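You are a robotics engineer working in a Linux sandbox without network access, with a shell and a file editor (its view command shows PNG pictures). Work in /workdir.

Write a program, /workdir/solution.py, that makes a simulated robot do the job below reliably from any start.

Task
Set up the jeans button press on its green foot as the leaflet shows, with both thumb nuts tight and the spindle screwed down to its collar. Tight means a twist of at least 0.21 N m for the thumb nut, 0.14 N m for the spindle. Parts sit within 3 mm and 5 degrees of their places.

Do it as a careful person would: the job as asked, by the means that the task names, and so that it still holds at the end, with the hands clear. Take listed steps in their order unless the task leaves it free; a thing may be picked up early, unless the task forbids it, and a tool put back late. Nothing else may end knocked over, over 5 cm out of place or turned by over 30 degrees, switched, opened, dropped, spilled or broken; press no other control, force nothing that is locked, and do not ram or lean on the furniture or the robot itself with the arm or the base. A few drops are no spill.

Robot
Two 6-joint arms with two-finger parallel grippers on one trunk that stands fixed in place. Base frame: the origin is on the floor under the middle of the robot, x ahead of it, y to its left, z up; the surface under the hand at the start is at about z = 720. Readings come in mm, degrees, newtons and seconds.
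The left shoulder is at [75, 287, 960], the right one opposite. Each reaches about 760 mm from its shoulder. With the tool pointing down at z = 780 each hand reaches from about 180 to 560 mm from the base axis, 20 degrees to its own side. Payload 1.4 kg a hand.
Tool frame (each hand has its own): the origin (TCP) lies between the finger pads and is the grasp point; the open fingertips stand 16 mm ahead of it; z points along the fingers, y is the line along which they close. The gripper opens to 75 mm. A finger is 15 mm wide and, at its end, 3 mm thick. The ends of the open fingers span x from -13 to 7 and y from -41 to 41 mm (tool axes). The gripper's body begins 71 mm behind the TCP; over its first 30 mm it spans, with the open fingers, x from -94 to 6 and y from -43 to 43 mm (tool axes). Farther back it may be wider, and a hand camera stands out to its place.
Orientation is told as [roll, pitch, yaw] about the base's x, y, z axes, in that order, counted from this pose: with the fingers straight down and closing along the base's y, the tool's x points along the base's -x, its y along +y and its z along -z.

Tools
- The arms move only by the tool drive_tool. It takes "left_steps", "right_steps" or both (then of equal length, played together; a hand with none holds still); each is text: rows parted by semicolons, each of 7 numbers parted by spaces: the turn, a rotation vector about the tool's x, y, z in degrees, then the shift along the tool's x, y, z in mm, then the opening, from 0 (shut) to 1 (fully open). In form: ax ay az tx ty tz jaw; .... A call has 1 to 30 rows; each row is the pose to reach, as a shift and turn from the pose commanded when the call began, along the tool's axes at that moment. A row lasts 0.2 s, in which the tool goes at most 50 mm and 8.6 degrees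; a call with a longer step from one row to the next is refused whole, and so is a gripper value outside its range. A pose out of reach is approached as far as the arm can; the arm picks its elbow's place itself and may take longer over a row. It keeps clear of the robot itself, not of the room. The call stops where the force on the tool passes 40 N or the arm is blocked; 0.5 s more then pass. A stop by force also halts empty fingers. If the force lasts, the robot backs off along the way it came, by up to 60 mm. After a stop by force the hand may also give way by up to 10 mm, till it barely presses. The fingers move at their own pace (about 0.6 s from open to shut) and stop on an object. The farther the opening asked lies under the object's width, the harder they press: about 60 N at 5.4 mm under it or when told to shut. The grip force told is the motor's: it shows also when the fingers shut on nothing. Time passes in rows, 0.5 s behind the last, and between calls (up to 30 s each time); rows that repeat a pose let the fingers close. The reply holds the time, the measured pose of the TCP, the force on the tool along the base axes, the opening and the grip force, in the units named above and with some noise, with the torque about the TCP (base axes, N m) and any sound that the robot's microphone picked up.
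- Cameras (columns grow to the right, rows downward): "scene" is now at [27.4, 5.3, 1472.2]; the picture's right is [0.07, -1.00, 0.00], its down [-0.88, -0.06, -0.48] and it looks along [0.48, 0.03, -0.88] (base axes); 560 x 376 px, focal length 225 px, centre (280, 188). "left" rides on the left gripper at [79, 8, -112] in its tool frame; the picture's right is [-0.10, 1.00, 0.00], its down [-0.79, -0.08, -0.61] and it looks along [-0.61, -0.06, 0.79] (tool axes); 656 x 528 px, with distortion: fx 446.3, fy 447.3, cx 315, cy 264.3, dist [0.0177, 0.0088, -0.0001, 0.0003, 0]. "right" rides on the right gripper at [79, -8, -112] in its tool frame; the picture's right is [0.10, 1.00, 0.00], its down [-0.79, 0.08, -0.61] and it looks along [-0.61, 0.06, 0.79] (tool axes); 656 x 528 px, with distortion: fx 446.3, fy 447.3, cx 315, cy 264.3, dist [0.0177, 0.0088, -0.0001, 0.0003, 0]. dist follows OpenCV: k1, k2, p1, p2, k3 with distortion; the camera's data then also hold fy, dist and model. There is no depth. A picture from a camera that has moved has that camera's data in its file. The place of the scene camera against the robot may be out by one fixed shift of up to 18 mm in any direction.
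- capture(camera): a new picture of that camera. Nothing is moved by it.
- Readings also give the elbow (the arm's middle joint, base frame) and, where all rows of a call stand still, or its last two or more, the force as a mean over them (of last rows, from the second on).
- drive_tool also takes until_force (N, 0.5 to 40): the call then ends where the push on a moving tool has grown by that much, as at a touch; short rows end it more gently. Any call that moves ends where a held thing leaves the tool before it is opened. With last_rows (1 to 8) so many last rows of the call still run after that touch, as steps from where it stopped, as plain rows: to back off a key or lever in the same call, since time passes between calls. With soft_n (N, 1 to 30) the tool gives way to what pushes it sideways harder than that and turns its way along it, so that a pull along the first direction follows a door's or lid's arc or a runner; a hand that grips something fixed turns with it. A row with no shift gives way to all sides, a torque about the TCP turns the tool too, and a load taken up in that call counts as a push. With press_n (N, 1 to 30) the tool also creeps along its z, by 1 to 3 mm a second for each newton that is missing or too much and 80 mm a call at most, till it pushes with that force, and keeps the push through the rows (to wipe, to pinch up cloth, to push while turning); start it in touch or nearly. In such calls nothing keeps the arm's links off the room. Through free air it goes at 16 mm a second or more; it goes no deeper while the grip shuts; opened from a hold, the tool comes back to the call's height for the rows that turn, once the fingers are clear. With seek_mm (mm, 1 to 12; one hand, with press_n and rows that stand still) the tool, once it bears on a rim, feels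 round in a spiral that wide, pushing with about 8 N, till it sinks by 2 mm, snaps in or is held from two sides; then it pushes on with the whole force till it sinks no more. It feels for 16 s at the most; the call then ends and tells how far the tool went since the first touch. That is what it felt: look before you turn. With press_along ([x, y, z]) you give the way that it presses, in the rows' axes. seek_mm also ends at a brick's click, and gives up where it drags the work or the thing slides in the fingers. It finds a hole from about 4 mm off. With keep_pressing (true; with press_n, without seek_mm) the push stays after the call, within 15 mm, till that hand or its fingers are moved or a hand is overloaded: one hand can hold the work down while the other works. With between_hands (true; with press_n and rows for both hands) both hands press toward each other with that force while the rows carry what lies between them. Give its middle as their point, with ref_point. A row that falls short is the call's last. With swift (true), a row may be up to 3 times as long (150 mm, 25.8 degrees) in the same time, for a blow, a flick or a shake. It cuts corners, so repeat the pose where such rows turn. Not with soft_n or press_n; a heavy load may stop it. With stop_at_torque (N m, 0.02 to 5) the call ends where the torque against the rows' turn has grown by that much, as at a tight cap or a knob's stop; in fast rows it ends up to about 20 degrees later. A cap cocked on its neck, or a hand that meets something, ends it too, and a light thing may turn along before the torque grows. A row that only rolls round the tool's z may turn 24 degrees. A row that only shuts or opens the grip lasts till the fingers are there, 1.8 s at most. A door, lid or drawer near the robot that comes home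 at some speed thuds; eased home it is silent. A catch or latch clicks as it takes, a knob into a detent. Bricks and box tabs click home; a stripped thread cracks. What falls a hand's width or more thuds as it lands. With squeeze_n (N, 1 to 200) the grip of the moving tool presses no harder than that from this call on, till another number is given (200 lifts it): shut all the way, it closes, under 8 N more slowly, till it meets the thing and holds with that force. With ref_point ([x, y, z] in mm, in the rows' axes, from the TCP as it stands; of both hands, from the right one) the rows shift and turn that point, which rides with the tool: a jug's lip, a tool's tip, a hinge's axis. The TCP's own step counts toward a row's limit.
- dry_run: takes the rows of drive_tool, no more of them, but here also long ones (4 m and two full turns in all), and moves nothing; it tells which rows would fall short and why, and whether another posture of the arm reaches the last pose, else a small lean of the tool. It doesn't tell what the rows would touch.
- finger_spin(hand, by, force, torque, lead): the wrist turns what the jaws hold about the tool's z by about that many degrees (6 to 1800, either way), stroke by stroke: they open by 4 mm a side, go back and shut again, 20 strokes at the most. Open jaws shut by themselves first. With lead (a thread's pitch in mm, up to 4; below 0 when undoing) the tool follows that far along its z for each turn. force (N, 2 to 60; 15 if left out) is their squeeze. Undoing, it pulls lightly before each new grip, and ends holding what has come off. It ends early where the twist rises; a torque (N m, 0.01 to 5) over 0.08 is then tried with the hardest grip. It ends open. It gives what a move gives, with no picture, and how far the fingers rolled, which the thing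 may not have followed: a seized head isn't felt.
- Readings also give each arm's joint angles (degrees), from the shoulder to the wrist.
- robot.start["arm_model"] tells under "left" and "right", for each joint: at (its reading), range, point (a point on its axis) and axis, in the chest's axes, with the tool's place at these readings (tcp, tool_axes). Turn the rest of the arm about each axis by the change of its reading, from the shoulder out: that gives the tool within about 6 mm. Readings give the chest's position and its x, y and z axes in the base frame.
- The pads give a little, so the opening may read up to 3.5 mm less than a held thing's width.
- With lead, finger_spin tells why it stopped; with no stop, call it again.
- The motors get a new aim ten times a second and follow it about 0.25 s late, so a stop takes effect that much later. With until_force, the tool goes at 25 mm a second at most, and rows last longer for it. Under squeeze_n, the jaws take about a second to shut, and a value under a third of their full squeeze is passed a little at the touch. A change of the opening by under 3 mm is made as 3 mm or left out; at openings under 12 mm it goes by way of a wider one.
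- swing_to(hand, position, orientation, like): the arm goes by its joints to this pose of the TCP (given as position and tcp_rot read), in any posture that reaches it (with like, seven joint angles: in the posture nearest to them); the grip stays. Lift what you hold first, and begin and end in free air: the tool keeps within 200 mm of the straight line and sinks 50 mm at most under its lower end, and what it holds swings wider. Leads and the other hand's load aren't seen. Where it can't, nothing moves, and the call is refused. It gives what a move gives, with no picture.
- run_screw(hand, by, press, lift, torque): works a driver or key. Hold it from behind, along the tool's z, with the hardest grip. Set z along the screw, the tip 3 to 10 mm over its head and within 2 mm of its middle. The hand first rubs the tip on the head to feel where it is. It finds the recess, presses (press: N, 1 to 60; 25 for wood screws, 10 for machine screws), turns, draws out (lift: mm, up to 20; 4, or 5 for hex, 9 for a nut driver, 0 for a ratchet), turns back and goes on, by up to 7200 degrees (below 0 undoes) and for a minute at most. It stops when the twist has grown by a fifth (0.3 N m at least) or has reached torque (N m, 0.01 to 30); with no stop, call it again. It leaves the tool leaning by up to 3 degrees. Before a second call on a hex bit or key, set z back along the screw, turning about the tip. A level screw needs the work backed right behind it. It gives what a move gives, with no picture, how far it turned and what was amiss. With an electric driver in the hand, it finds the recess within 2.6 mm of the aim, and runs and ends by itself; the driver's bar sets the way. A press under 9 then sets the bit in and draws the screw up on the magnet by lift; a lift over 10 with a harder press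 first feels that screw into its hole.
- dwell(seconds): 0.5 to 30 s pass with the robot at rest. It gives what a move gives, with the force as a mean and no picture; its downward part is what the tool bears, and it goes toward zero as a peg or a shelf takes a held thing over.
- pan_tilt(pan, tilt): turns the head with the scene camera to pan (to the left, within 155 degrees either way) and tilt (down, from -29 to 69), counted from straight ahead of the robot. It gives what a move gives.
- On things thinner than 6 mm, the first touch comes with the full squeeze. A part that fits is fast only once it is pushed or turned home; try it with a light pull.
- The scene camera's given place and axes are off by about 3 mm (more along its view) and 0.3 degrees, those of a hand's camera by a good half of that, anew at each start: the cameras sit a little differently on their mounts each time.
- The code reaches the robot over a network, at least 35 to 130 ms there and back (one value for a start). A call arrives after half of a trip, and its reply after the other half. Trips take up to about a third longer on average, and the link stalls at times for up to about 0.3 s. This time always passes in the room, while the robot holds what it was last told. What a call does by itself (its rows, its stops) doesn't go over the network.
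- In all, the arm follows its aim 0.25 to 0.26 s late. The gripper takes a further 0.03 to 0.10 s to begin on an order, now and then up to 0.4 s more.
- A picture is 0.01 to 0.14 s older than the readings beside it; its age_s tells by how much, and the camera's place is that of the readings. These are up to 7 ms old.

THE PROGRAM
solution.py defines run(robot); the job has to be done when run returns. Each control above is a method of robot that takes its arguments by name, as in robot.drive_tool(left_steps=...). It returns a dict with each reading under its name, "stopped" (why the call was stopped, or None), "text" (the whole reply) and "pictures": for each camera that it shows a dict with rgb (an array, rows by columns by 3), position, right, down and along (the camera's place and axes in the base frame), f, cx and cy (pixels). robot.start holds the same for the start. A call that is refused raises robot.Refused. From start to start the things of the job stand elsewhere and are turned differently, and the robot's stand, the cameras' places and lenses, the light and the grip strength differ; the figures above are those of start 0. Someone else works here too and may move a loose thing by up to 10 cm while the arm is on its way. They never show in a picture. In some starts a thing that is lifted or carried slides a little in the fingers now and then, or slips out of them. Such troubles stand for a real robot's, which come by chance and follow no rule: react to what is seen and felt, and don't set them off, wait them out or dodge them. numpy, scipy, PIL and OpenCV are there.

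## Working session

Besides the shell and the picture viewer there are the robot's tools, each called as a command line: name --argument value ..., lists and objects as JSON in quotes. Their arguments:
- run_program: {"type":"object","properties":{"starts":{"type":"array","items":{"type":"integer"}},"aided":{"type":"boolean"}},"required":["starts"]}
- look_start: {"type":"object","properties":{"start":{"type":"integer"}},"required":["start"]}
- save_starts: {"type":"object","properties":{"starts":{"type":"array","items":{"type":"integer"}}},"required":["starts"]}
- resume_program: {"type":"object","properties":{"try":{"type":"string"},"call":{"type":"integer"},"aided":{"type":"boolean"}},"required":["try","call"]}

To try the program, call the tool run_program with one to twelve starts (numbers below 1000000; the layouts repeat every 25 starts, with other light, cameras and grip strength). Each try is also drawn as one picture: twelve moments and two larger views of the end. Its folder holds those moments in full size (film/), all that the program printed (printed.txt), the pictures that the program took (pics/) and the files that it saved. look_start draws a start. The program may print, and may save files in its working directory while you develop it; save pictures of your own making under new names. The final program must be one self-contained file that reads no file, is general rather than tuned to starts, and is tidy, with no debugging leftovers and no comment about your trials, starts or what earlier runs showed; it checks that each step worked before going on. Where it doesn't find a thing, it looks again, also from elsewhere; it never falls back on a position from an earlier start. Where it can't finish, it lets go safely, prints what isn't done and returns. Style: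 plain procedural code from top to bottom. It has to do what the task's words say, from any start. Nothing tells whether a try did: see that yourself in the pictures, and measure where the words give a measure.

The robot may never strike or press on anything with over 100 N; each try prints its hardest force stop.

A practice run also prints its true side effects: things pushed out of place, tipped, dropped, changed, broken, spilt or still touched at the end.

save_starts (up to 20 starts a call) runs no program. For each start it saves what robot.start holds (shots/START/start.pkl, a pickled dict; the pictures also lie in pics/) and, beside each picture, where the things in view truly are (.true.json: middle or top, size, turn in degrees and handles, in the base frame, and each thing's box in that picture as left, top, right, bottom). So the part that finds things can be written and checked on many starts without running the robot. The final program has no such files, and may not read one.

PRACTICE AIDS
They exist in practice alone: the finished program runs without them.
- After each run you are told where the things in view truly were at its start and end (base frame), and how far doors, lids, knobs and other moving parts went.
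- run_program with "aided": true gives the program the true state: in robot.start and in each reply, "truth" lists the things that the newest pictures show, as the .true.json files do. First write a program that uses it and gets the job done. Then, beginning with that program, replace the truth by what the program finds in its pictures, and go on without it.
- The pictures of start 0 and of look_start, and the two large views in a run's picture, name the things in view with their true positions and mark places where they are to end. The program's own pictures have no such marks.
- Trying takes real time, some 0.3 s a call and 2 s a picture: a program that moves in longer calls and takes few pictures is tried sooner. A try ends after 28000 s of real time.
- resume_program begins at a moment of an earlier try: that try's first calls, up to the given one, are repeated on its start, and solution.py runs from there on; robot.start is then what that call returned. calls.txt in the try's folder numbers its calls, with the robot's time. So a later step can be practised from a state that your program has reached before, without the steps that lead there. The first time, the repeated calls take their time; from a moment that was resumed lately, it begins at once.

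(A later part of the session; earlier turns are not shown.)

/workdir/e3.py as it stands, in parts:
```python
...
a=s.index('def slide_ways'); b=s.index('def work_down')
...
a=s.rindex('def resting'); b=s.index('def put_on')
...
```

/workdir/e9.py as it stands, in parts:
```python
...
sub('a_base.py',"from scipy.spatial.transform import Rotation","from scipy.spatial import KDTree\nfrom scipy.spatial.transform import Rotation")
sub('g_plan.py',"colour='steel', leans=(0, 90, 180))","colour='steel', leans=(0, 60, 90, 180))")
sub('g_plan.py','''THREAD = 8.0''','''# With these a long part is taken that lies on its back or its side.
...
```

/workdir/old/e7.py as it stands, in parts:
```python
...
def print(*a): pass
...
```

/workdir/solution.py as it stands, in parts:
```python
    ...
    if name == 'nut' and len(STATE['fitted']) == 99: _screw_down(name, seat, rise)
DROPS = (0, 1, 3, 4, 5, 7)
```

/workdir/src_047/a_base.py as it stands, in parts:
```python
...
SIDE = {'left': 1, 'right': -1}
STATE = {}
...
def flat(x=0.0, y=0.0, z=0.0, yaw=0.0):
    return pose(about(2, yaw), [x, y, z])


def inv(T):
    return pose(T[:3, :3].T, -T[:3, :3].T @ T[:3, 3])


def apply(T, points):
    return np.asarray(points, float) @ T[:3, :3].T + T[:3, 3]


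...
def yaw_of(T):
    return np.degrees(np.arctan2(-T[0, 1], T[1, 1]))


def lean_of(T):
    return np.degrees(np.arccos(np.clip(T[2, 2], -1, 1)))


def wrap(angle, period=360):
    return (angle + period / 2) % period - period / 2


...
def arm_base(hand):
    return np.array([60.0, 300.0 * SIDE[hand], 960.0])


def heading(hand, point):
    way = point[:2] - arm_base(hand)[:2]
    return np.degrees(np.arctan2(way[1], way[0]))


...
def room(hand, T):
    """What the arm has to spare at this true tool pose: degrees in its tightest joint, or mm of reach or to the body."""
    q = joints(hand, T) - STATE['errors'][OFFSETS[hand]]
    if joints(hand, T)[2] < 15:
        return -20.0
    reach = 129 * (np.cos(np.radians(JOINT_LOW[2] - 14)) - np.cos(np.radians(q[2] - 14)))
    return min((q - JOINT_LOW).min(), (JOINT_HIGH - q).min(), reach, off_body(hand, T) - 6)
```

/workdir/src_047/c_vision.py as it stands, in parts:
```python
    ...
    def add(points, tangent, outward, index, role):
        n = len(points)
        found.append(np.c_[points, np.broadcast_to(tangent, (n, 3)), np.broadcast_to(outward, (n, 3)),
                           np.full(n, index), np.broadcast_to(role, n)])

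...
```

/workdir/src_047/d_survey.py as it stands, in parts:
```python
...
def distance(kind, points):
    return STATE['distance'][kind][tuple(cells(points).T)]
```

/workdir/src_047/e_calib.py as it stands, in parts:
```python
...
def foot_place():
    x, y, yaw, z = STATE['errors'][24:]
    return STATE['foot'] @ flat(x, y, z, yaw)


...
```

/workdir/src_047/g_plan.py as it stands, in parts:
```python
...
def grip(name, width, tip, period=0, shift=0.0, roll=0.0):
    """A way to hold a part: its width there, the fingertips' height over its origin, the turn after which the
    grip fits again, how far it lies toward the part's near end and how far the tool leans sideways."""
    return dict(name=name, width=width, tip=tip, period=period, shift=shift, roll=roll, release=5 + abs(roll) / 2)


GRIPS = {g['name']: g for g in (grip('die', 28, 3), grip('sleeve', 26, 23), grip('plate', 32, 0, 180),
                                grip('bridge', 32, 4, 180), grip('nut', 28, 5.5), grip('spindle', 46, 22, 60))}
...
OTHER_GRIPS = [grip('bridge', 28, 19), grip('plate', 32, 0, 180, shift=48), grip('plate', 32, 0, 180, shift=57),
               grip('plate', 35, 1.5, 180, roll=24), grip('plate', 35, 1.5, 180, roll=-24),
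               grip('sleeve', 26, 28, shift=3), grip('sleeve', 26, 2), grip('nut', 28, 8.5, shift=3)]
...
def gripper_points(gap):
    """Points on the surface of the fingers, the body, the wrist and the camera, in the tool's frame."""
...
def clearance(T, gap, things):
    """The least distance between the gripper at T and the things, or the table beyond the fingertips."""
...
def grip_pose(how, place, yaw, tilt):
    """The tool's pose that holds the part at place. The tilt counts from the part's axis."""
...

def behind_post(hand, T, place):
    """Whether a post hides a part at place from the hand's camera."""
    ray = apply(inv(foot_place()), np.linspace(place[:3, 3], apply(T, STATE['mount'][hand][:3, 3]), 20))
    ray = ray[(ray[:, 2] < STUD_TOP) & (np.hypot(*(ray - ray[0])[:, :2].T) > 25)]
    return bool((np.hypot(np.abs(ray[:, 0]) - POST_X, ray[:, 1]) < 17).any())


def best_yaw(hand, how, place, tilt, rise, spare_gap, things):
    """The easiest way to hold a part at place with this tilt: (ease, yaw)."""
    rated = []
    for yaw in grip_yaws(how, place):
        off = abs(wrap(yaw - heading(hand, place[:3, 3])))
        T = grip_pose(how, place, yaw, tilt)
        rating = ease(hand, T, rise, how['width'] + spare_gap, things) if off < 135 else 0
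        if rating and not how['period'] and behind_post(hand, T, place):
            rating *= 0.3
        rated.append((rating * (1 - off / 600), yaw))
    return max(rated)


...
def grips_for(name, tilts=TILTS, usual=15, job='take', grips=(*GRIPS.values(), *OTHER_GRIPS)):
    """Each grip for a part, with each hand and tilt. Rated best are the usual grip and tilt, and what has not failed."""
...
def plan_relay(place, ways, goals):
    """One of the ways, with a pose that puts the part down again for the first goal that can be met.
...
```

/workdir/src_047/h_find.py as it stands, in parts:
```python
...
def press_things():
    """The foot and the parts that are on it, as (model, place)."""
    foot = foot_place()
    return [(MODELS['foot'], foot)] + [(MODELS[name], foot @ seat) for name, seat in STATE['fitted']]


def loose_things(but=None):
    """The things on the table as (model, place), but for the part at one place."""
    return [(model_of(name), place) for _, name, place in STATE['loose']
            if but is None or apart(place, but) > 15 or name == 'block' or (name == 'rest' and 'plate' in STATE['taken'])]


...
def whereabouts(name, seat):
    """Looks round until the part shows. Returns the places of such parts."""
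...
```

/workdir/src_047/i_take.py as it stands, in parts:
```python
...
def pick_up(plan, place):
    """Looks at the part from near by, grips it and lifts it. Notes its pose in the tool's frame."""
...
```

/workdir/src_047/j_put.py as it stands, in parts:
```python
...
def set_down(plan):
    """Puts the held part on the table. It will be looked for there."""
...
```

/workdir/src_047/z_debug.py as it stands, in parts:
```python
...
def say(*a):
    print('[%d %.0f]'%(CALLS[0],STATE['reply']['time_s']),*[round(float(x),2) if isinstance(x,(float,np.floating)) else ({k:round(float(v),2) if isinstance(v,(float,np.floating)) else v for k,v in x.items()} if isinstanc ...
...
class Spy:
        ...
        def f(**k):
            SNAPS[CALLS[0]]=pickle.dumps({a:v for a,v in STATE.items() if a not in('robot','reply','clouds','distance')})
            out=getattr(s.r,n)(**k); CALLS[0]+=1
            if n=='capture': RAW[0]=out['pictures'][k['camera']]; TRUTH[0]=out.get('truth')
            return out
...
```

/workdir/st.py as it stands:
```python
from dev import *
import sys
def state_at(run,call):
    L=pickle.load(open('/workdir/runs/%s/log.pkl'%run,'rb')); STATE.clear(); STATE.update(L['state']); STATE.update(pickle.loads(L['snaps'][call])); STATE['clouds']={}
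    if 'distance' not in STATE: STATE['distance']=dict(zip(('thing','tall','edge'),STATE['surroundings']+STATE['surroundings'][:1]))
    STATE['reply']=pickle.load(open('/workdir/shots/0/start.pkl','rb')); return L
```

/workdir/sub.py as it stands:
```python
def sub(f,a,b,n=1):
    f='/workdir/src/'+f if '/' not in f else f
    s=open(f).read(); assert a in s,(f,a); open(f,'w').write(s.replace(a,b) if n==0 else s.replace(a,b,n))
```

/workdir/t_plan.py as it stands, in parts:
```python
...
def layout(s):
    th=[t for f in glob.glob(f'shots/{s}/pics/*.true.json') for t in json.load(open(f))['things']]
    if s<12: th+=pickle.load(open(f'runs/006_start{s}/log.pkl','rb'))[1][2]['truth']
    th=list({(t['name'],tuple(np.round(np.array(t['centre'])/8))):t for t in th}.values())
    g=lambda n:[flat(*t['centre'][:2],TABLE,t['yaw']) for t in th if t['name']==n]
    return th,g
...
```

```bash
cd /workdir; cat > t_b.py <<'E'
from st import *
state_at('047_start20',306)
P=flat(364.1,415.1,720,4)
STATE['loose']=[s for s in STATE['loose'] if s[1]!='bridge']
print([(n,T[:2,3].round()) for _,n,T in STATE['loose']])
things=press_things()+loose_things()
for how in (GRIPS['bridge'],OTHER_GRIPS[0],grip('bridge',32,4,180,45),grip('bridge',32,4,180,-45)):
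  for tilt in (5,15,25,35):
    T=grip_pose(how,P,4,tilt); pts=apply(T,gripper_points(50))
    print(how['width'],how['shift'],tilt,round(room('left',T),1),round(clearance(T,50,things),1),distance('thing',pts).min(),distance('tall',pts).min(),best_yaw('left',how,P,tilt,25,18,things))
m=np.hstack([np.uint8(np.clip(STATE['distance'][k]*3,0,255))[::-1,::-1] for k in ('thing','tall','edge')]); cv2.imwrite('v/a.png',cv2.resize(m,None,fx=1.4,fy=1.4))
from t_plan import layout
for s in range(25):
    th,g=layout(s); B=g('bridge')[0]
    d={h:(round(np.hypot(*(B[:3,3]-arm_base(h))[:2])),round(wrap(yaw_of(B)-heading(h,B[:3,3]),180))) for h in SIDE}
    if min(x[0] for x in d.values())>480: print(s,B[:2,3],d)
E
python3 t_b.py
```

```text
[('nut', array([519., -97.])), ('nut', array([451., -44.])), ('block', array([ 666., -161.])), ('rest', array([669., 285.]))]
32 0.0 5 53.3 -8.0 0.0 0.0 (np.float64(0.0), np.float64(184.0))
32 0.0 15 41.7 -8.0 0.0 0.0 (np.float64(0.0), np.float64(184.0))
32 0.0 25 30.9 -8.0 0.0 0.0 (np.float64(0.0), np.float64(184.0))
32 0.0 35 21.2 -8.0 0.0 0.0 (np.float64(0.0), np.float64(184.0))
28 0.0 5 53.7 -8.0 0.0 0.0 (np.float64(0.9429611139394711), np.float64(34.0))
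28 0.0 15 42.2 -8.0 0.0 0.0 (np.float64(0.9612189157041855), np.float64(44.0))
28 0.0 25 31.3 -8.0 0.0 0.0 (np.float64(0.9107144576767594), np.float64(74.0))
28 0.0 35 21.3 -8.0 0.0 0.0 (np.float64(0.9107144576767594), np.float64(74.0))
32 45 5 41.5 -8.0 0.0 0.0 (np.float64(0.0), np.float64(184.0))
32 45 15 24.6 -8.0 0.0 0.0 (np.float64(0.0), np.float64(184.0))
32 45 25 8.5 -8.0 0.0 0.0 (np.float64(0.0), np.float64(184.0))
32 45 35 -3.7 -8.0 0.0 0.0 (np.float64(0.0), np.float64(184.0))
32 -45 5 51.3 -3.0 5.0 5.0 (np.float64(0.0), np.float64(184.0))
32 -45 15 53.6 -8.0 0.0 0.0 (np.float64(0.0), np.float64(184.0))
32 -45 25 42.0 -8.0 0.0 0.0 (np.float64(0.0), np.float64(184.0))
32 -45 35 31.5 -8.0 0.0 0.0 (np.float64(0.0), np.float64(184.0))
2 [558.  76.] {'left': (546, 12), 'right': (624, -49)}
5 [624. -86.] {'left': (683, -46), 'right': (603, 79)}
8 [512. 112.] {'left': (490, -84), 'right': (612, 31)}
14 [535.  81.] {'left': (523, 87), 'right': (609, 23)}
15 [578. 210.] {'left': (526, -89), 'right': (727, 36)}
21 [547. 197.] {'left': (498, -6), 'right': (696, -64)}
22 [551.  30.] {'left': (560, -85), 'right': (592, 32)}
23 [613. 163.] {'left': (570, 9), 'right': (721, -45)}
```

```bash
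cd /workdir; cp v/a.png v/b.png; python3 show.py 047_start20 2 296 306 312; grep -h "plan {'name': 'bridge" runs/044_start{5,23}/debug.txt runs/046_start{2,8,14,15}/debug.txt runs/041_start22/debug.txt| cut -c1-200
```

```text
[254 341] plan {'name': 'bridge', 'hand': 'right', 'tilt': 35, 'ease': 0.0, 'yaw': 379.0} [28, 19, 0, 0.0, 0.0, 5.0] [ 317.  -213.5  754.2] [ 3.8  4.3 -8.2]
[285 391] plan {'name': 'bridge', 'hand': 'right', 'tilt': 20, 'ease': 0.85, 'seat_yaw': 45.14, 'yaw': 306.74} [32, 4, 180, 0.0, 0.0, 5.0]
[257 365] plan {'name': 'bridge', 'hand': 'left', 'tilt': 25, 'ease': 0.01, 'yaw': -3.0} [32, 4, 180, 0.0, 0.0, 5.0] [ 288.5 -147.   739.9] [ 1.9 -3.8 -9.1]
[291 423] plan {'name': 'bridge', 'hand': 'right', 'tilt': 20, 'ease': 0.83, 'seat_yaw': 44.83, 'yaw': 117.26} [32, 4, 180, 0.0, 0.0, 5.0]
[247 330] plan {'name': 'bridge', 'hand': 'left', 'tilt': 15, 'ease': 0.44, 'seat_yaw': 269.7, 'yaw': 348.0} [32, 4, 180, 0.0, 0.0, 5.0]
[264 377] plan {'name': 'bridge', 'hand': 'left', 'tilt': 10, 'ease': 0.75, 'seat_yaw': 272.12, 'yaw': 252.0} [32, 4, 180, 0.0, 0.0, 5.0]
[242 332] plan {'name': 'bridge', 'hand': 'right', 'tilt': 35, 'ease': 0.67, 'seat_yaw': 46.76, 'yaw': 63.0} [32, 4, 180, 0.0, 0.0, 5.0]
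[237 323] plan {'name': 'bridge', 'hand': 'left', 'tilt': 15, 'ease': 0.34, 'seat_yaw': 269.92, 'yaw': 261.0} [32, 4, 180, 0.0, 0.0, 5.0]
[260 342] plan {'name': 'bridge', 'hand': 'right', 'tilt': 40, 'ease': 0.26, 'yaw': 406.0, 'seat_yaw': 71.01} [28, 19, 0, 0.0, 0.0, 5.0] [ 290. -100.]
[286 378] plan {'name': 'bridge', 'hand': 'left', 'tilt': 20, 'ease': 0.83, 'seat_yaw': 268.52, 'yaw': 270.97} [32, 4, 180, 0.0, 0.0, 5.0]
```

View /workdir/v/b.png

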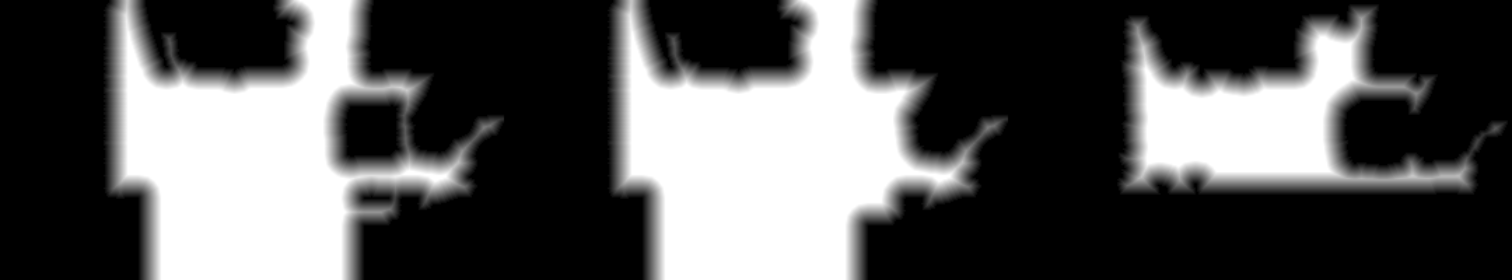

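View /workdir/v/a.png

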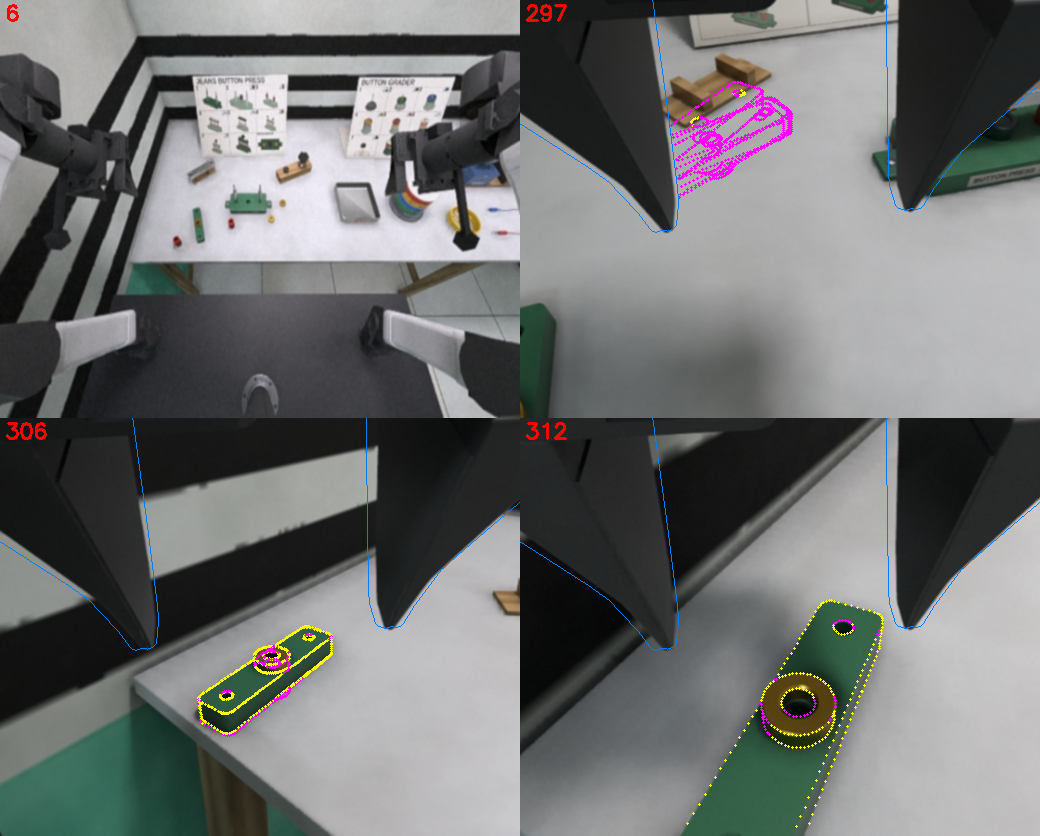

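```bash
cd /workdir; for f in runs/0{39,4?}_start*/debug.txt; do grep -A14 "plan {'name': 'bridge.*\[28, 19" $f | grep -v "survey\|  down" | grep "plan\|gripped\|in hand\|TROUBLE\|set down\|near" | cut -c1-190 | sed "s|^|${f:5:11} |" | head -8; done | grep -v 047_; python3 show.py 047_start21 104 107 125 99
```

```text
041_start22 [260 342] plan {'name': 'bridge', 'hand': 'right', 'tilt': 40, 'ease': 0.26, 'yaw': 406.0, 'seat_yaw': 71.01} [28, 19, 0, 0.0, 0.0, 5.0] [ 290. -100.]
041_start22 [264 349]   near 0.86 [(0.85, 297), (0.85, 299)] [547.3  18.5 717.4] [-5.8 -0.9 -2.6 -0.   0.1 -1.6]
041_start22 [267 353]   near 0.89 [(0.77, 193), (0.76, 192)] [545.7  19.8 717.4] [ 0.4  2.1 -0.   0.1  0.2 -0.3]
041_start22 [271 359]   gripped 26.2 49.9 [-6.9 -0.4  0.6 -0.1 -1.1  0.3]
041_start22 [274 362]   in hand bridge 0.72 192 [ 0.4  1.  -0.9 -0.1 -0.2 -1.7] y 1.3
041_start22 [277 368]   in hand bridge 0.67 179 [ 0.1 -0.1 -0.2  0.  -0.  -0. ] y 1.2
041_start22 [286 378] plan {'name': 'bridge', 'hand': 'left', 'tilt': 20, 'ease': 0.83, 'seat_yaw': 268.52, 'yaw': 270.97} [32, 4, 180, 0.0, 0.0, 5.0]
041_start22 [291 388]   near 0.86 [(0.84, 264), (0.83, 261)] [301.5 -97.  721.7] [-1.3 -6.   1.7  0.   0.1  1. ]
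042_start22 [100 145] plan {'name': 'bridge', 'hand': 'left', 'tilt': 30, 'ease': 0.28, 'yaw': 356.0, 'seat_yaw': -120.1} [28, 19, 0, 0.0, 0.0, 5.0] [ 290. -100.]
042_start22 [104 152]   near 0.92 [(0.91, 307), (0.91, 306)] [547.6  19.7 719.8] [-4.7  0.  -0.2 -0.   0.  -1.7]
042_start22 [107 155]   near 0.93 [(0.77, 247), (0.77, 247)] [548.6  22.2 718.7] [ 2.6  0.2 -1.1 -0.1 -0.1  0.3]
042_start22 [111 161]   gripped 26.4 50.1 [-1.1 -0.5 -1.   0.3 -0.1  0.2]
042_start22 [114 164]   in hand bridge 0.75 223 [ 0.1  0.4 -0.4 -0.  -0.   0.3] y 0.9
042_start22 [117 171]   in hand bridge 0.82 244 [-0.   0.  -0.   0.1 -0.   0. ] y 0.9
042_start22 [127 182] plan {'name': 'bridge', 'hand': 'left', 'tilt': 20, 'ease': 0.86, 'seat_yaw': 268.55, 'yaw': -50.05} [32, 4, 180, 0.0, 0.0, 5.0]
042_start22 [130 188]   near 0.86 [(0.84, 261), (0.83, 259)] [ 287.7 -100.2  722.1] [-1.5 -1.6  2.1 -0.   0.  -0.2]
043_start5/ [271 375] plan {'name': 'bridge', 'hand': 'right', 'tilt': 35, 'ease': 0.0, 'yaw': 382.0} [28, 19, 0, 0.0, 0.0, 5.0] [317.6 116.1 754.2] [ 3.   4.9 -8.2]
043_start5/ [275 382]   near 0.89 [(0.91, 308), (0.91, 308)] [625.8 -83.3 717.9] [ 1.1 -0.6 -2.1 -0.1  0.1 -1.4]
043_start5/ [278 386]   near 0.93 [(0.75, 232), (0.75, 232)] [624.9 -81.9 717.2] [ 1.6  0.7 -0.7 -0.2  0.1 -0.2]
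043_start5/ [282 392]   gripped 27.0 55.5 [-1.4 -0.5 -0.2  0.2 -0.5  0.3]
043_start5/ [285 394]   in hand bridge 0.76 225 [-0.1  0.6 -0.9 -0.2  0.  -0.3] y 0.4
043_start5/ [288 401]   in hand bridge 0.78 232 [ 0.   0.   0.1  0.1 -0.1  0. ] y 0.4
043_start5/ [290 405]   set down, lowest 718.16 lean 0.64
044_start5/ [254 341] plan {'name': 'bridge', 'hand': 'right', 'tilt': 35, 'ease': 0.0, 'yaw': 379.0} [28, 19, 0, 0.0, 0.0, 5.0] [ 317.  -213.5  754.2] [ 3.8  4.3 -8.2]
044_start5/ [258 348]   near 0.9 [(0.92, 309), (0.92, 309)] [625.6 -83.2 717.7] [ 1.  -0.7 -2.3 -0.1  0.1  1.6]
044_start5/ [261 352]   near 0.93 [(0.77, 238), (0.77, 237)] [624.7 -81.8 717.5] [ 1.6  0.6 -0.2 -0.2  0.  -0.1]
044_start5/ [264 356]   gripped 27.0 56.0 [-0.5 -0.  -0.9 -0.2 -0.1  0.3]
044_start5/ [267 358]   in hand bridge 0.8 237 [ 0.5  0.6 -0.6 -0.4 -0.1 -0.5] y 0.5
044_start5/ [271 367]   in hand bridge 0.75 223 [-0.  -0.1 -0.   0.  -0.   0. ] y 0.4
044_start5/ [273 370]   set down, lowest 716.99 lean 0.31
044_start5/ [285 391] plan {'name': 'bridge', 'hand': 'right', 'tilt': 20, 'ease': 0.85, 'seat_yaw': 45.14, 'yaw': 306.74} [32, 4, 180, 0.0, 0.0, 5.0]
046_start11 [265 371] plan {'name': 'bridge', 'hand': 'left', 'tilt': 5, 'ease': 0.0, 'yaw': 384.0} [28, 19, 0, 0.0, 0.0, 5.0] [379.3 210.2 755.6] [  0.8  -0.2 -10. ]
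046_start11 [269 378]   near 0.93 [(0.89, 307), (0.89, 305)] [501.8 463.5 719.1] [-2.7 -6.4 -0.9 -0.1 -0.1 -2.6]
046_start11 [272 382]   near 0.94 [(0.82, 260), (0.82, 261)] [501.2 461.7 719.7] [-0.7  1.8  0.6 -0.1 -0.3 -0.2]
046_start11 [278 392]   gripped 27.3 56.9 [-0.   0.5 -0.4  0.1 -0.1  0.5]
046_start11 [281 395]   in hand bridge 0.75 209 [ 1.2 -0.5 -0.6 -0.7 -0.2 -4.1] y 0.9
046_start11 [284 401]   in hand bridge 0.8 222 [-0.   0.1  0.   0.5 -0.   0. ] y 0.8
046_start11 [286 405]   set down, lowest 719.2 lean 0.37
046_start11 [298 426] plan {'name': 'bridge', 'hand': 'left', 'tilt': 35, 'ease': 0.57, 'seat_yaw': 268.85, 'yaw': 280.63} [32, 4, 180, 0.0, 0.0, 5.0]
```

View /workdir/v/a.png

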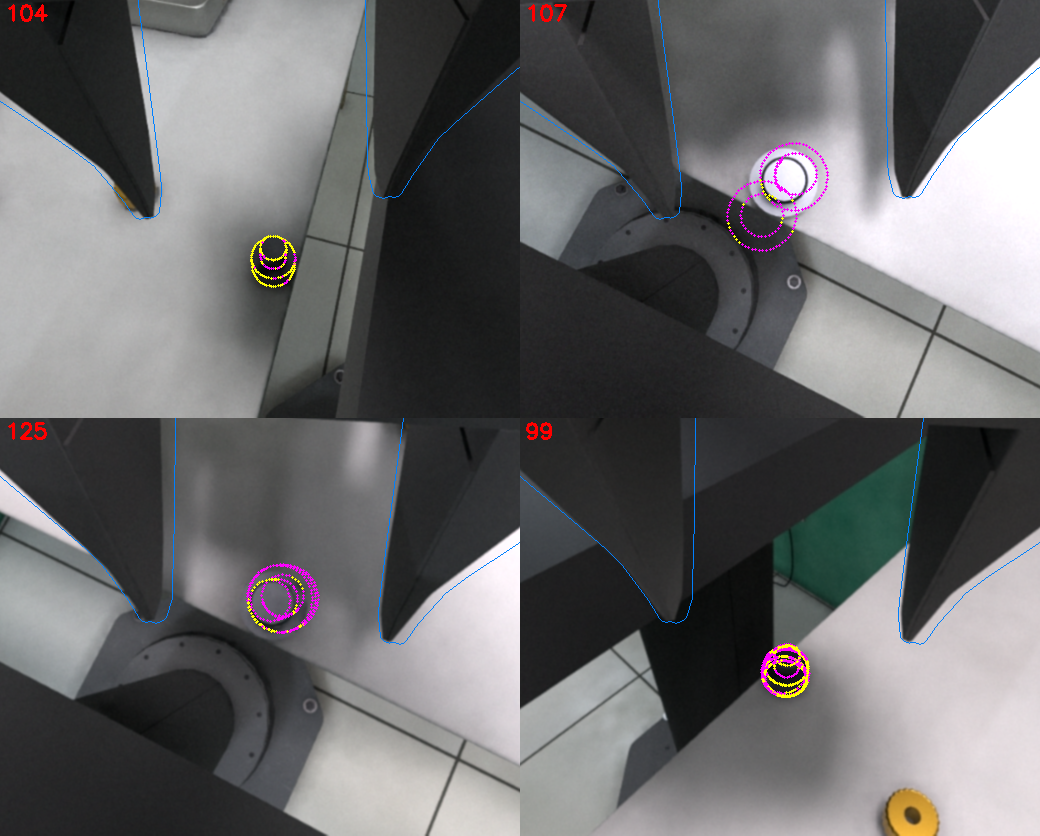

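```bash
cd /workdir; f() { grep -v "  foot\|    down\|  press\|   slide\|   lined\|  sunk\|  pushed\|survey" runs/047_start$1/debug.txt | sed 's/np.float64//g' | cut -c1-200; }; f 0 | grep -A22 "SPOIL nut\|SPOIL spindle" | grep -v "in hand\|any " ; grep -c "NO SPOIL" runs/047_start*/debug.txt
```

```text
[572 904] SPOIL nut [ 548.3 -104.1  720. ] 68.79
[573 905]    SOUND right joints allow a turn about the tool's z of: [110.0, -120.0] | heard: thud
[574 906] TROUBLE nut dropped [([377.0, -267.0, 749.0], -19.0, 1), ([299.0, -253.0, 728.0], 111.0, 0), ([407.0, -650.0, 869.0], -90.0, 0)]
[579 918]   seen nut 0.1 12 [-0.7 -0.2  3.8  0.  -0.4 -0. ] TRUE []
[588 934]   best 3.17 [ 576.5 -102.2  730.1] lean 0.85 low 719.42 TRUE [([589.0, -109.0, 728.0], -14.0, 0), ([299.0, -253.0, 728.0], 111.0, 0), ([407.0, -650.0, 869.0], -90.0, 0)]
[588 934] plan {'name': 'nut', 'hand': 'right', 'tilt': 30, 'ease': 0.79, 'seat_yaw': 131.15, 'yaw': 0.03} [28, 5.5, 0, 0.0, 0.0, 5.0]
[591 942]   near 0.86 [(0.9, 106), (0.9, 106)] [ 577.  -102.6  719.9] [ 0.4 -0.4 -0.1 -0.   0.  -0. ]
[594 946]   near 0.89 [(0.85, 100), (0.85, 100)] [ 576.4 -101.2  718.8] [-0.6  1.4 -1.  -0.   0.  -0. ]
[598 953]   gripped 26.5 30.1 [-1.3  0.1 -0.1  0.2 -0.5 -0.7]
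[615 979] turned rise 6.2 xy [-0.9  0.4] lag [ 0.1  1.6 -0.   0.9  0.3 -0.9] T 0.11 F 0.7 gap 26.5 30.2
[616 980] pulled rise 9.13 xy [0.1 1.7] lag [ 0.  -2.5 -1.3  1.1 -0.9 -0.5] T 0.11 F -5.8 gap 26.5 30.0
[621 985] FITTED nut 1
[623 990] plan {'name': 'nut', 'hand': 'left', 'tilt': 30, 'ease': 0.82, 'seat_yaw': 70.66, 'yaw': 290.0} [28, 5.5, 0, 0.0, 0.0, 5.0]
[627 998]   near 0.92 [(0.82, 98), (0.83, 99)] [ 291.3 -252.9  723.7] [ 6.6 -3.6  3.7 -0.   0.  -0. ]
[630 1002]   near 0.9 [(0.8, 94), (0.8, 94)] [ 290.2 -251.5  723.3] [-1.1  1.4 -0.4  0.   0.  -0. ]
[633 1007]   gripped 27.0 27.1 [ 0.6 -0.9  0.1  0.1  0.3  0.5]
--
[669 1064] SPOIL spindle [ 561.4 -221.2  720. ] 62.16
[671 1066] TROUBLE spindle dropped [([427.0, -183.0, 831.0], -97.0, 0)]
[676 1078]   seen spindle 0.07 7 [ 0.8 -0.4 -1.1  0.4  0.6 -3.5] TRUE []
[685 1095]   best 3.38 [ 558.6 -197.7  741.1] lean 77.16 low 715.74 TRUE [([590.0, -181.0, 735.0], -42.0, 76)]
[685 1095] plan {'name': 'spindle', 'hand': 'right', 'tilt': -50, 'ease': 0.01, 'yaw': 49.24} [46, 22, 60, 0.0, 0.0, 5.0] [287.5  -3.3 752.6] [ 2.8  3.6 -8.9]
[688 1102]   near 0.96 [(0.87, 156), (0.61, 109)] [ 579.5 -178.4  734.6] [ 3.3 -4.2  0.1 -1.7 -0.3  0.4]
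[691 1106]   near 0.97 [(0.84, 92), (0.84, 92)] [ 577.4 -175.3  734. ] [-3.6 -0.3 -1.1 -0.8 -0.2 -0.3]
[697 1116]   gripped 49.1 60.1 [ 2.2  1.6  2.4 -0.4  0.1  0.1]
[705 1130]   set down, lowest 718.15 lean 79.12
[719 1160]   best 2.83 [290.7   0.9 743.1] lean 74.49 low 717.39 TRUE [([323.0, 23.0, 735.0], -39.0, 76)]
[719 1160] plan {'name': 'spindle', 'hand': 'left', 'tilt': 55, 'ease': 0.22, 'seat_yaw': 320.89, 'yaw': -127.52} [46, 22, 60, 0.0, 0.0, 5.0]
[722 1167]   near 0.76 [(0.43, 118), (0.73, 199)] [308.   22.1 736.4] [ 0.9 -1.7  1.2  1.3 -0.6  0.5]
[725 1171]   near 0.89 [(0.67, 169), (0.67, 169)] [307.6  21.5 736. ] [-0.  -0.5  0.6 -1.8  0.2 -1.5]
[731 1184]   gripped 48.8 59.8 [ 0.2 -0.1  1.  -0.   0.  -0.1]
runs/047_start0/debug.txt:1
runs/047_start18/debug.txt:4
runs/047_start20/debug.txt:4
runs/047_start21/debug.txt:0
runs/047_start22/debug.txt:0
runs/047_start4/debug.txt:0
```

```bash
cd /workdir; python3 - <<'E'
from sub import sub
sub('g_plan.py','''def behind_post(hand, T, place):
    """Whether a post hides a part at place from the hand's camera."""
    ray = apply(inv(foot_place()), np.linspace(place[:3, 3], apply(T, STATE['mount'][hand][:3, 3]), 20))
''','''def badly_seen(hand, T, place):
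    """Whether a part at place glares into the hand's camera, which is straight over it, or a post hides it."""
    ray = apply(inv(foot_place()), np.linspace(place[:3, 3], apply(T, STATE['mount'][hand][:3, 3]), 20))
    if abs(place[2, 2]) > 0.9 and ray[-1, 2] - ray[0, 2] > 0.9 * np.linalg.norm(ray[-1] - ray[0]):
        return True
''')
sub('g_plan.py',"not how['period'] and behind_post(hand, T, place)","not how['period'] and badly_seen(hand, T, place)")
E
cat > x17.py <<'E'

_take = take
SPOILED = set()
def take(name, seat):
    k = len(STATE['fitted'])
    rng = np.random.default_rng(int(abs(STATE['errors'][0]) * 1e5) + k)
    if k in DROPS and k not in SPOILED:
        SPOILED.add(k)
        goals = {'die': [[90], [90, 180]], 'sleeve': [[90]], 'nut': [[90], [90, 180], [90, 180]], 'spindle': [[77], [107], [107, 180]]}[name]
        goals = goals[rng.integers(len(goals))]
        for goal in goals:
            places = whereabouts(name, seat)
            place = places[rng.integers(len(places))]
            plan = plan_relay(place, grips_for(name, range(-175, 181, 5), lean_of(place) + 20), [(goal, [])])
            say('UPSET', name, goal, plan and (plan['hand'], plan['tilt']))
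            if plan:
                pick_up(plan, place); set_down(plan)
        say('UPSET DONE', name, goals); print('upset', name, goals)
    return _take(name, seat)
def screw_down(name, seat, rise):
    pass
_free_spots = free_spots
def free_spots(name, hand):
    import inspect
    if any(f.function == 'take' and 'goals' in f.frame.f_locals and f.code_context and 'plan_relay' in f.code_context[0] for f in inspect.stack(1)[:6]) or False:
        pass
    return _free_spots(name, hand)
del free_spots
free_spots = _free_spots
DROPS = (0, 1, 2, 5, 6, 7)
E
python3 - <<'E'
s=open('/workdir/x17.py').read()
a=s.index('_free_spots = free_spots'); b=s.index('DROPS = (')
open('/workdir/x17.py','w').write(s[:a]+s[b:])
E
python3 build.py x17.py
```

```text
2191 lines
```

run_program --starts '[4,21,22,3,14,12]' --aided true

```text
start 4: the program ran to its end; ended at 1411 s after 843 calls; force stops 0; side effects: none; picture: runs/048_start4/film.png
truly, at the start (base frame, mm): cup die middle [447.0, -45.0, 756.0], turned -81.0 degrees; punch plate middle [529.0, 301.0, 743.0], turned -112.0 degrees; bridge middle [345.0, 65.0, 733.0], turned 79.0 degrees; spring sleeve middle [603.0, 116.0, 738.0], turned 54.0 degrees; spring sleeve middle [416.0, 252.0, 738.0], turned 68.0 degrees; thumb nut middle [614.0, -49.0, 728.0], turned 97.0 degrees; thumb nut middle [347.0, -177.0, 728.0], turned 14.0 degrees; spindle middle [460.0, -129.0, 765.0], turned -81.0 degrees; clamp nut middle [457.0, -550.0, 869.0], turned -90.0 degrees; grader lid middle [457.0, -550.0, 844.0], turned -90.0 degrees; red sieve middle [457.0, -550.0, 822.0], turned -90.0 degrees; cracked sieve middle [457.0, -550.0, 801.0], turned -90.0 degrees; blue sieve middle [457.0, -550.0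, 780.0], turned -90.0 degrees; green sieve middle [457.0, -550.0, 759.0], turned -90.0 degrees; grader base middle [457.0, -550.0, 795.0], turned -90.0 degrees; scrap tray middle [467.0, -325.0, 737.0], turned -90.0 degrees
truly, at the end (base frame, mm): cup die middle [467.0, 149.0, 742.0], turned 55.0 degrees; punch plate middle [467.0, 150.0, 779.0], turned 90.0 degrees; bridge middle [466.0, 149.0, 825.0], turned 90.0 degrees; spring sleeve middle [467.0, 202.0, 760.0], turned -28.0 degrees; spring sleeve middle [467.0, 98.0, 760.0], turned 50.0 degrees; thumb nut middle [467.0, 98.0, 845.0], turned -18.0 degrees; thumb nut middle [467.0, 202.0, 845.0], turned 16.0 degrees; spindle middle [466.0, 149.0, 845.0], turned -99.0 degrees; clamp nut middle [457.0, -550.0, 869.0], turned -90.0 degrees; grader lid middle [457.0, -550.0, 844.0], turned -90.0 degrees; red sieve middle [457.0, -550.0, 822.0], turned -90.0 degrees; cracked sieve middle [457.0, -550.0, 801.0], turned -90.0 degrees; scrap tray middle [467.0, -325.0, 737.0], turned -90.0 degrees; blue sieve middle [457.0, -550.0, 780.0], turned -90.0 degrees; plate rest middle [529.0, 301.0, 731.0], turned -112.0 degrees; green sieve middle [457.0, -550.0, 759.0], turned -90.0 degrees
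upset die [90]
The die: the fingers did not get round it.
The die: the left hand was stopped: stopped in row 5 (left hand): the held thing left the tool.
The sleeve: it is not where it was seen.
upset sleeve [90]
upset nut [90, 180]
upset nut [90]
upset spindle [77]
The press is set up.

start 21: the program ran to its end; ended at 1412 s after 873 calls; force stops 0; side effects: none; picture: runs/048_start21/film.png
truly, at the start (base frame, mm): cup die middle [501.0, -78.0, 756.0], turned -76.0 degrees; punch plate middle [413.0, 347.0, 743.0], turned -58.0 degrees; bridge middle [547.0, 197.0, 733.0], turned 162.0 degrees; spring sleeve middle [516.0, 57.0, 738.0], turned -145.0 degrees; spring sleeve middle [429.0, -73.0, 738.0], turned 118.0 degrees; thumb nut middle [322.0, -116.0, 728.0], turned 0.0 degrees; thumb nut middle [606.0, 3.0, 728.0], turned 35.0 degrees; spindle middle [522.0, -160.0, 765.0], turned -76.0 degrees; plate rest middle [413.0, 347.0, 731.0], turned -58.0 degrees; die block middle [512.0, -121.0, 738.0], turned -76.0 degrees; scrap tray middle [417.0, -375.0, 737.0], turned -90.0 degrees
truly, at the end (base frame, mm): cup die middle [417.0, 100.0, 742.0], turned -23.0 degrees; punch plate middle [416.0, 100.0, 779.0], turned -90.0 degrees; bridge middle [416.0, 100.0, 825.0], turned 90.0 degrees; spring sleeve middle [417.0, 48.0, 760.0], turned -176.0 degrees; spring sleeve middle [417.0, 152.0, 760.0], turned -165.0 degrees; thumb nut middle [417.0, 152.0, 845.0], turned -89.0 degrees; thumb nut middle [417.0, 48.0, 845.0], turned -70.0 degrees; spindle middle [416.0, 100.0, 845.0], turned 120.0 degrees; clamp nut middle [407.0, -600.0, 869.0], turned -90.0 degrees; grader lid middle [407.0, -600.0, 844.0], turned -90.0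 degrees; scrap tray middle [417.0, -375.0, 737.0], turned -90.0 degrees; plate rest middle [413.0, 347.0, 731.0], turned -58.0 degrees; red sieve middle [407.0, -600.0, 822.0], turned -90.0 degrees; cracked sieve middle [407.0, -600.0, 801.0], turned -90.0 degrees; blue sieve middle [407.0, -600.0, 780.0], turned -90.0 degrees; green sieve middle [407.0, -600.0, 759.0], turned -90.0 degrees
upset die [90]
upset sleeve [90]
The sleeve: the left hand was stopped: stopped in row 5 (left hand): the held thing left the tool.
upset sleeve [90]
upset nut [90]
upset nut [90, 180]
upset spindle [77]
The spindle: the right hand was stopped: stopped in row 5 (right hand): the held thing left the tool.
The press is set up.

start 22: the program ran to its end; ended at 1235 s after 789 calls; force stops 0; side effects: none; picture: runs/048_start22/film.png
truly, at the start (base frame, mm): cup die middle [453.0, -130.0, 756.0], turned -128.0 degrees; punch plate middle [407.0, 225.0, 743.0], turned -120.0 degrees; bridge middle [551.0, 30.0, 733.0], turned 66.0 degrees; spring sleeve middle [539.0, 205.0, 738.0], turned -119.0 degrees; spring sleeve middle [327.0, 16.0, 738.0], turned 18.0 degrees; thumb nut middle [447.0, -281.0, 728.0], turned -8.0 degrees; thumb nut middle [268.0, 43.0, 728.0], turned 69.0 degrees; spindle middle [401.0, -197.0, 765.0], turned -128.0 degrees; die block middle [426.0, -165.0, 738.0], turned -128.0 degrees; plate rest middle [407.0, 225.0, 731.0], turned -120.0 degrees; scrap tray middle [417.0, -425.0, 737.0], turned -90.0 degrees
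truly, at the end (base frame, mm): cup die middle [417.0, 50.0, 742.0], turned -114.0 degrees; punch plate middle [416.0, 50.0, 779.0], turned 90.0 degrees; bridge middle [418.0, 51.0, 825.0], turned 90.0 degrees; spring sleeve middle [417.0, 101.0, 760.0], turned -171.0 degrees; spring sleeve middle [417.0, -2.0, 760.0], turned -33.0 degrees; thumb nut middle [417.0, 102.0, 845.0], turned -55.0 degrees; thumb nut middle [417.0, -2.0, 845.0], turned -104.0 degrees; spindle middle [418.0, 51.0, 845.0], turned -70.0 degrees; scrap tray middle [417.0, -425.0, 737.0], turned -90.0 degrees; clamp nut middle [407.0, -650.0, 869.0], turned -90.0 degrees; plate rest middle [407.0, 225.0, 731.0], turned -120.0 degrees; die block middle [426.0, -164.0, 738.0], turned -127.0 degrees; grader lid middle [407.0, -650.0, 844.0], turned -90.0 degrees; red sieve middle [407.0, -650.0, 822.0], turned -90.0 degrees; cracked sieve middle [407.0, -650.0, 801.0], turned -90.0 degrees
upset die [90]
upset sleeve [90]
upset sleeve [90]
upset nut [90, 180]
upset nut [90, 180]
The spindle: the fingers did not get round it.
The press is set up.

start 3: the program ran to its end; ended at 1410 s after 844 calls; force stops 0; side effects: none; picture: runs/048_start3/film.png
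truly, at the start (base frame, mm): cup die middle [541.0, -169.0, 756.0], turned -78.0 degrees; punch plate middle [575.0, 249.0, 743.0], turned -82.0 degrees; bridge middle [446.0, 279.0, 733.0], turned -40.0 degrees; spring sleeve middle [432.0, 173.0, 738.0], turned -99.0 degrees; thumb nut middle [626.0, 65.0, 728.0], turned 127.0 degrees; thumb nut middle [450.0, 87.0, 728.0], turned -9.0 degrees; spindle middle [559.0, -253.0, 765.0], turned -78.0 degrees; plate rest middle [575.0, 249.0, 731.0], turned -82.0 degrees; die block middle [550.0, -213.0, 738.0], turned -78.0 degrees
truly, at the end (base frame, mm): cup die middle [517.0, 50.0, 742.0], turned 50.0 degrees; punch plate middle [518.0, 50.0, 779.0], turned -90.0 degrees; bridge middle [517.0, 49.0, 825.0], turned -90.0 degrees; spring sleeve middle [517.0, 102.0, 760.0], turned -1.0 degrees; spring sleeve middle [518.0, -2.0, 760.0], turned 54.0 degrees; thumb nut middle [517.0, 102.0, 845.0], turned 110.0 degrees; thumb nut middle [517.0, -2.0, 845.0], turned -112.0 degrees; spindle middle [517.0, 49.0, 845.0], turned 10.0 degrees; scrap tray middle [517.0, -425.0, 737.0], turned -90.0 degrees; die block middle [548.0, -214.0, 738.0], turned -77.0 degrees; grader lid middle [507.0, -650.0, 844.0], turned -90.0 degrees
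upset die [90, 180]
The die: it is not where it was seen.
The die: it is not where it was seen.
upset sleeve [90]
upset sleeve [90]
upset nut [90, 180]
upset nut [90]
upset spindle [107, 180]
The press is set up.

start 14: the program ran to its end; ended at 1221 s after 769 calls; force stops 0; side effects: none; picture: runs/048_start14/film.png
truly, at the start (base frame, mm): cup die middle [441.0, -306.0, 756.0], turned -110.0 degrees; punch plate middle [617.0, 0.0, 743.0], turned -148.0 degrees; bridge middle [535.0, 81.0, 733.0], turned 62.0 degrees; spring sleeve middle [674.0, -120.0, 738.0], turned 168.0 degrees; spring sleeve middle [570.0, 223.0, 738.0], turned -18.0 degrees; thumb nut middle [349.0, -8.0, 728.0], turned 148.0 degrees; thumb nut middle [400.0, -80.0, 728.0], turned 176.0 degrees; spindle middle [411.0, -386.0, 765.0], turned -110.0 degrees; die block middle [425.0, -349.0, 738.0], turned -110.0 degrees; plate rest middle [617.0, 0.0, 731.0], turned -148.0 degrees
truly, at the end (base frame, mm): cup die middle [471.0, -119.0, 742.0], turned -123.0 degrees; punch plate middle [472.0, -118.0, 779.0], turned -135.0 degrees; bridge middle [472.0, -118.0, 825.0], turned 45.0 degrees; spring sleeve middle [509.0, -81.0, 760.0], turned -144.0 degrees; spring sleeve middle [436.0, -155.0, 760.0], turned 14.0 degrees; thumb nut middle [508.0, -81.0, 845.0], turned -29.0 degrees; thumb nut middle [435.0, -155.0, 845.0], turned 74.0 degrees; spindle middle [472.0, -118.0, 845.0], turned -124.0 degrees; die block middle [426.0, -347.0, 738.0], turned -110.0 degrees; scrap tray middle [136.0, -454.0, 737.0], turned -135.0 degrees
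upset die [90]
upset sleeve [90]
upset sleeve [90]
upset nut [90, 180]
The nut: it is not where it was seen.
The nut: it is not where it was seen.
upset spindle [77]
The press is set up.

start 12: the program ran to its end; ended at 1260 s after 771 calls; force stops 0; side effects: none; picture: runs/048_start12/film.png
truly, at the start (base frame, mm): cup die middle [532.0, -5.0, 756.0], turned -54.0 degrees; punch plate middle [417.0, 386.0, 743.0], turned -57.0 degrees; bridge middle [335.0, 211.0, 733.0], turned 60.0 degrees; spring sleeve middle [466.0, 256.0, 738.0], turned -44.0 degrees; spring sleeve middle [342.0, 40.0, 738.0], turned 65.0 degrees; thumb nut middle [547.0, 117.0, 728.0], turned -13.0 degrees; thumb nut middle [409.0, -230.0, 728.0], turned 73.0 degrees; spindle middle [582.0, -74.0, 765.0], turned -54.0 degrees; plate rest middle [417.0, 386.0, 731.0], turned -57.0 degrees; die block middle [559.0, -42.0, 738.0], turned -54.0 degrees; scrap tray middle [417.0, -375.0, 737.0], turned -90.0 degrees
truly, at the end (base frame, mm): cup die middle [418.0, 100.0, 742.0], turned 10.0 degrees; punch plate middle [417.0, 99.0, 779.0], turned -90.0 degrees; bridge middle [417.0, 101.0, 825.0], turned 90.0 degrees; spring sleeve middle [417.0, 152.0, 760.0], turned -90.0 degrees; thumb nut middle [417.0, 152.0, 845.0], turned -106.0 degrees; thumb nut middle [417.0, 48.0, 845.0], turned 10.0 degrees; spindle middle [417.0, 101.0, 845.0], turned -40.0 degrees; clamp nut middle [407.0, -600.0, 869.0], turned -90.0 degrees; grader lid middle [407.0, -600.0, 844.0], turned -90.0 degrees; plate rest middle [417.0, 386.0, 731.0], turned -57.0 degrees; scrap tray middle [417.0, -375.0, 737.0], turned -90.0 degrees; red sieve middle [407.0, -600.0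, 822.0], turned -90.0 degrees; cracked sieve middle [407.0, -600.0, 801.0], turned -90.0 degrees; blue sieve middle [407.0, -600.0, 780.0], turned -90.0 degrees; green sieve middle [407.0, -600.0, 759.0], turned -90.0 degrees
upset die [90]
upset sleeve [90]
upset sleeve [90]
upset nut [90, 180]
upset nut [90]
upset spindle [77]
The press is set up.
```

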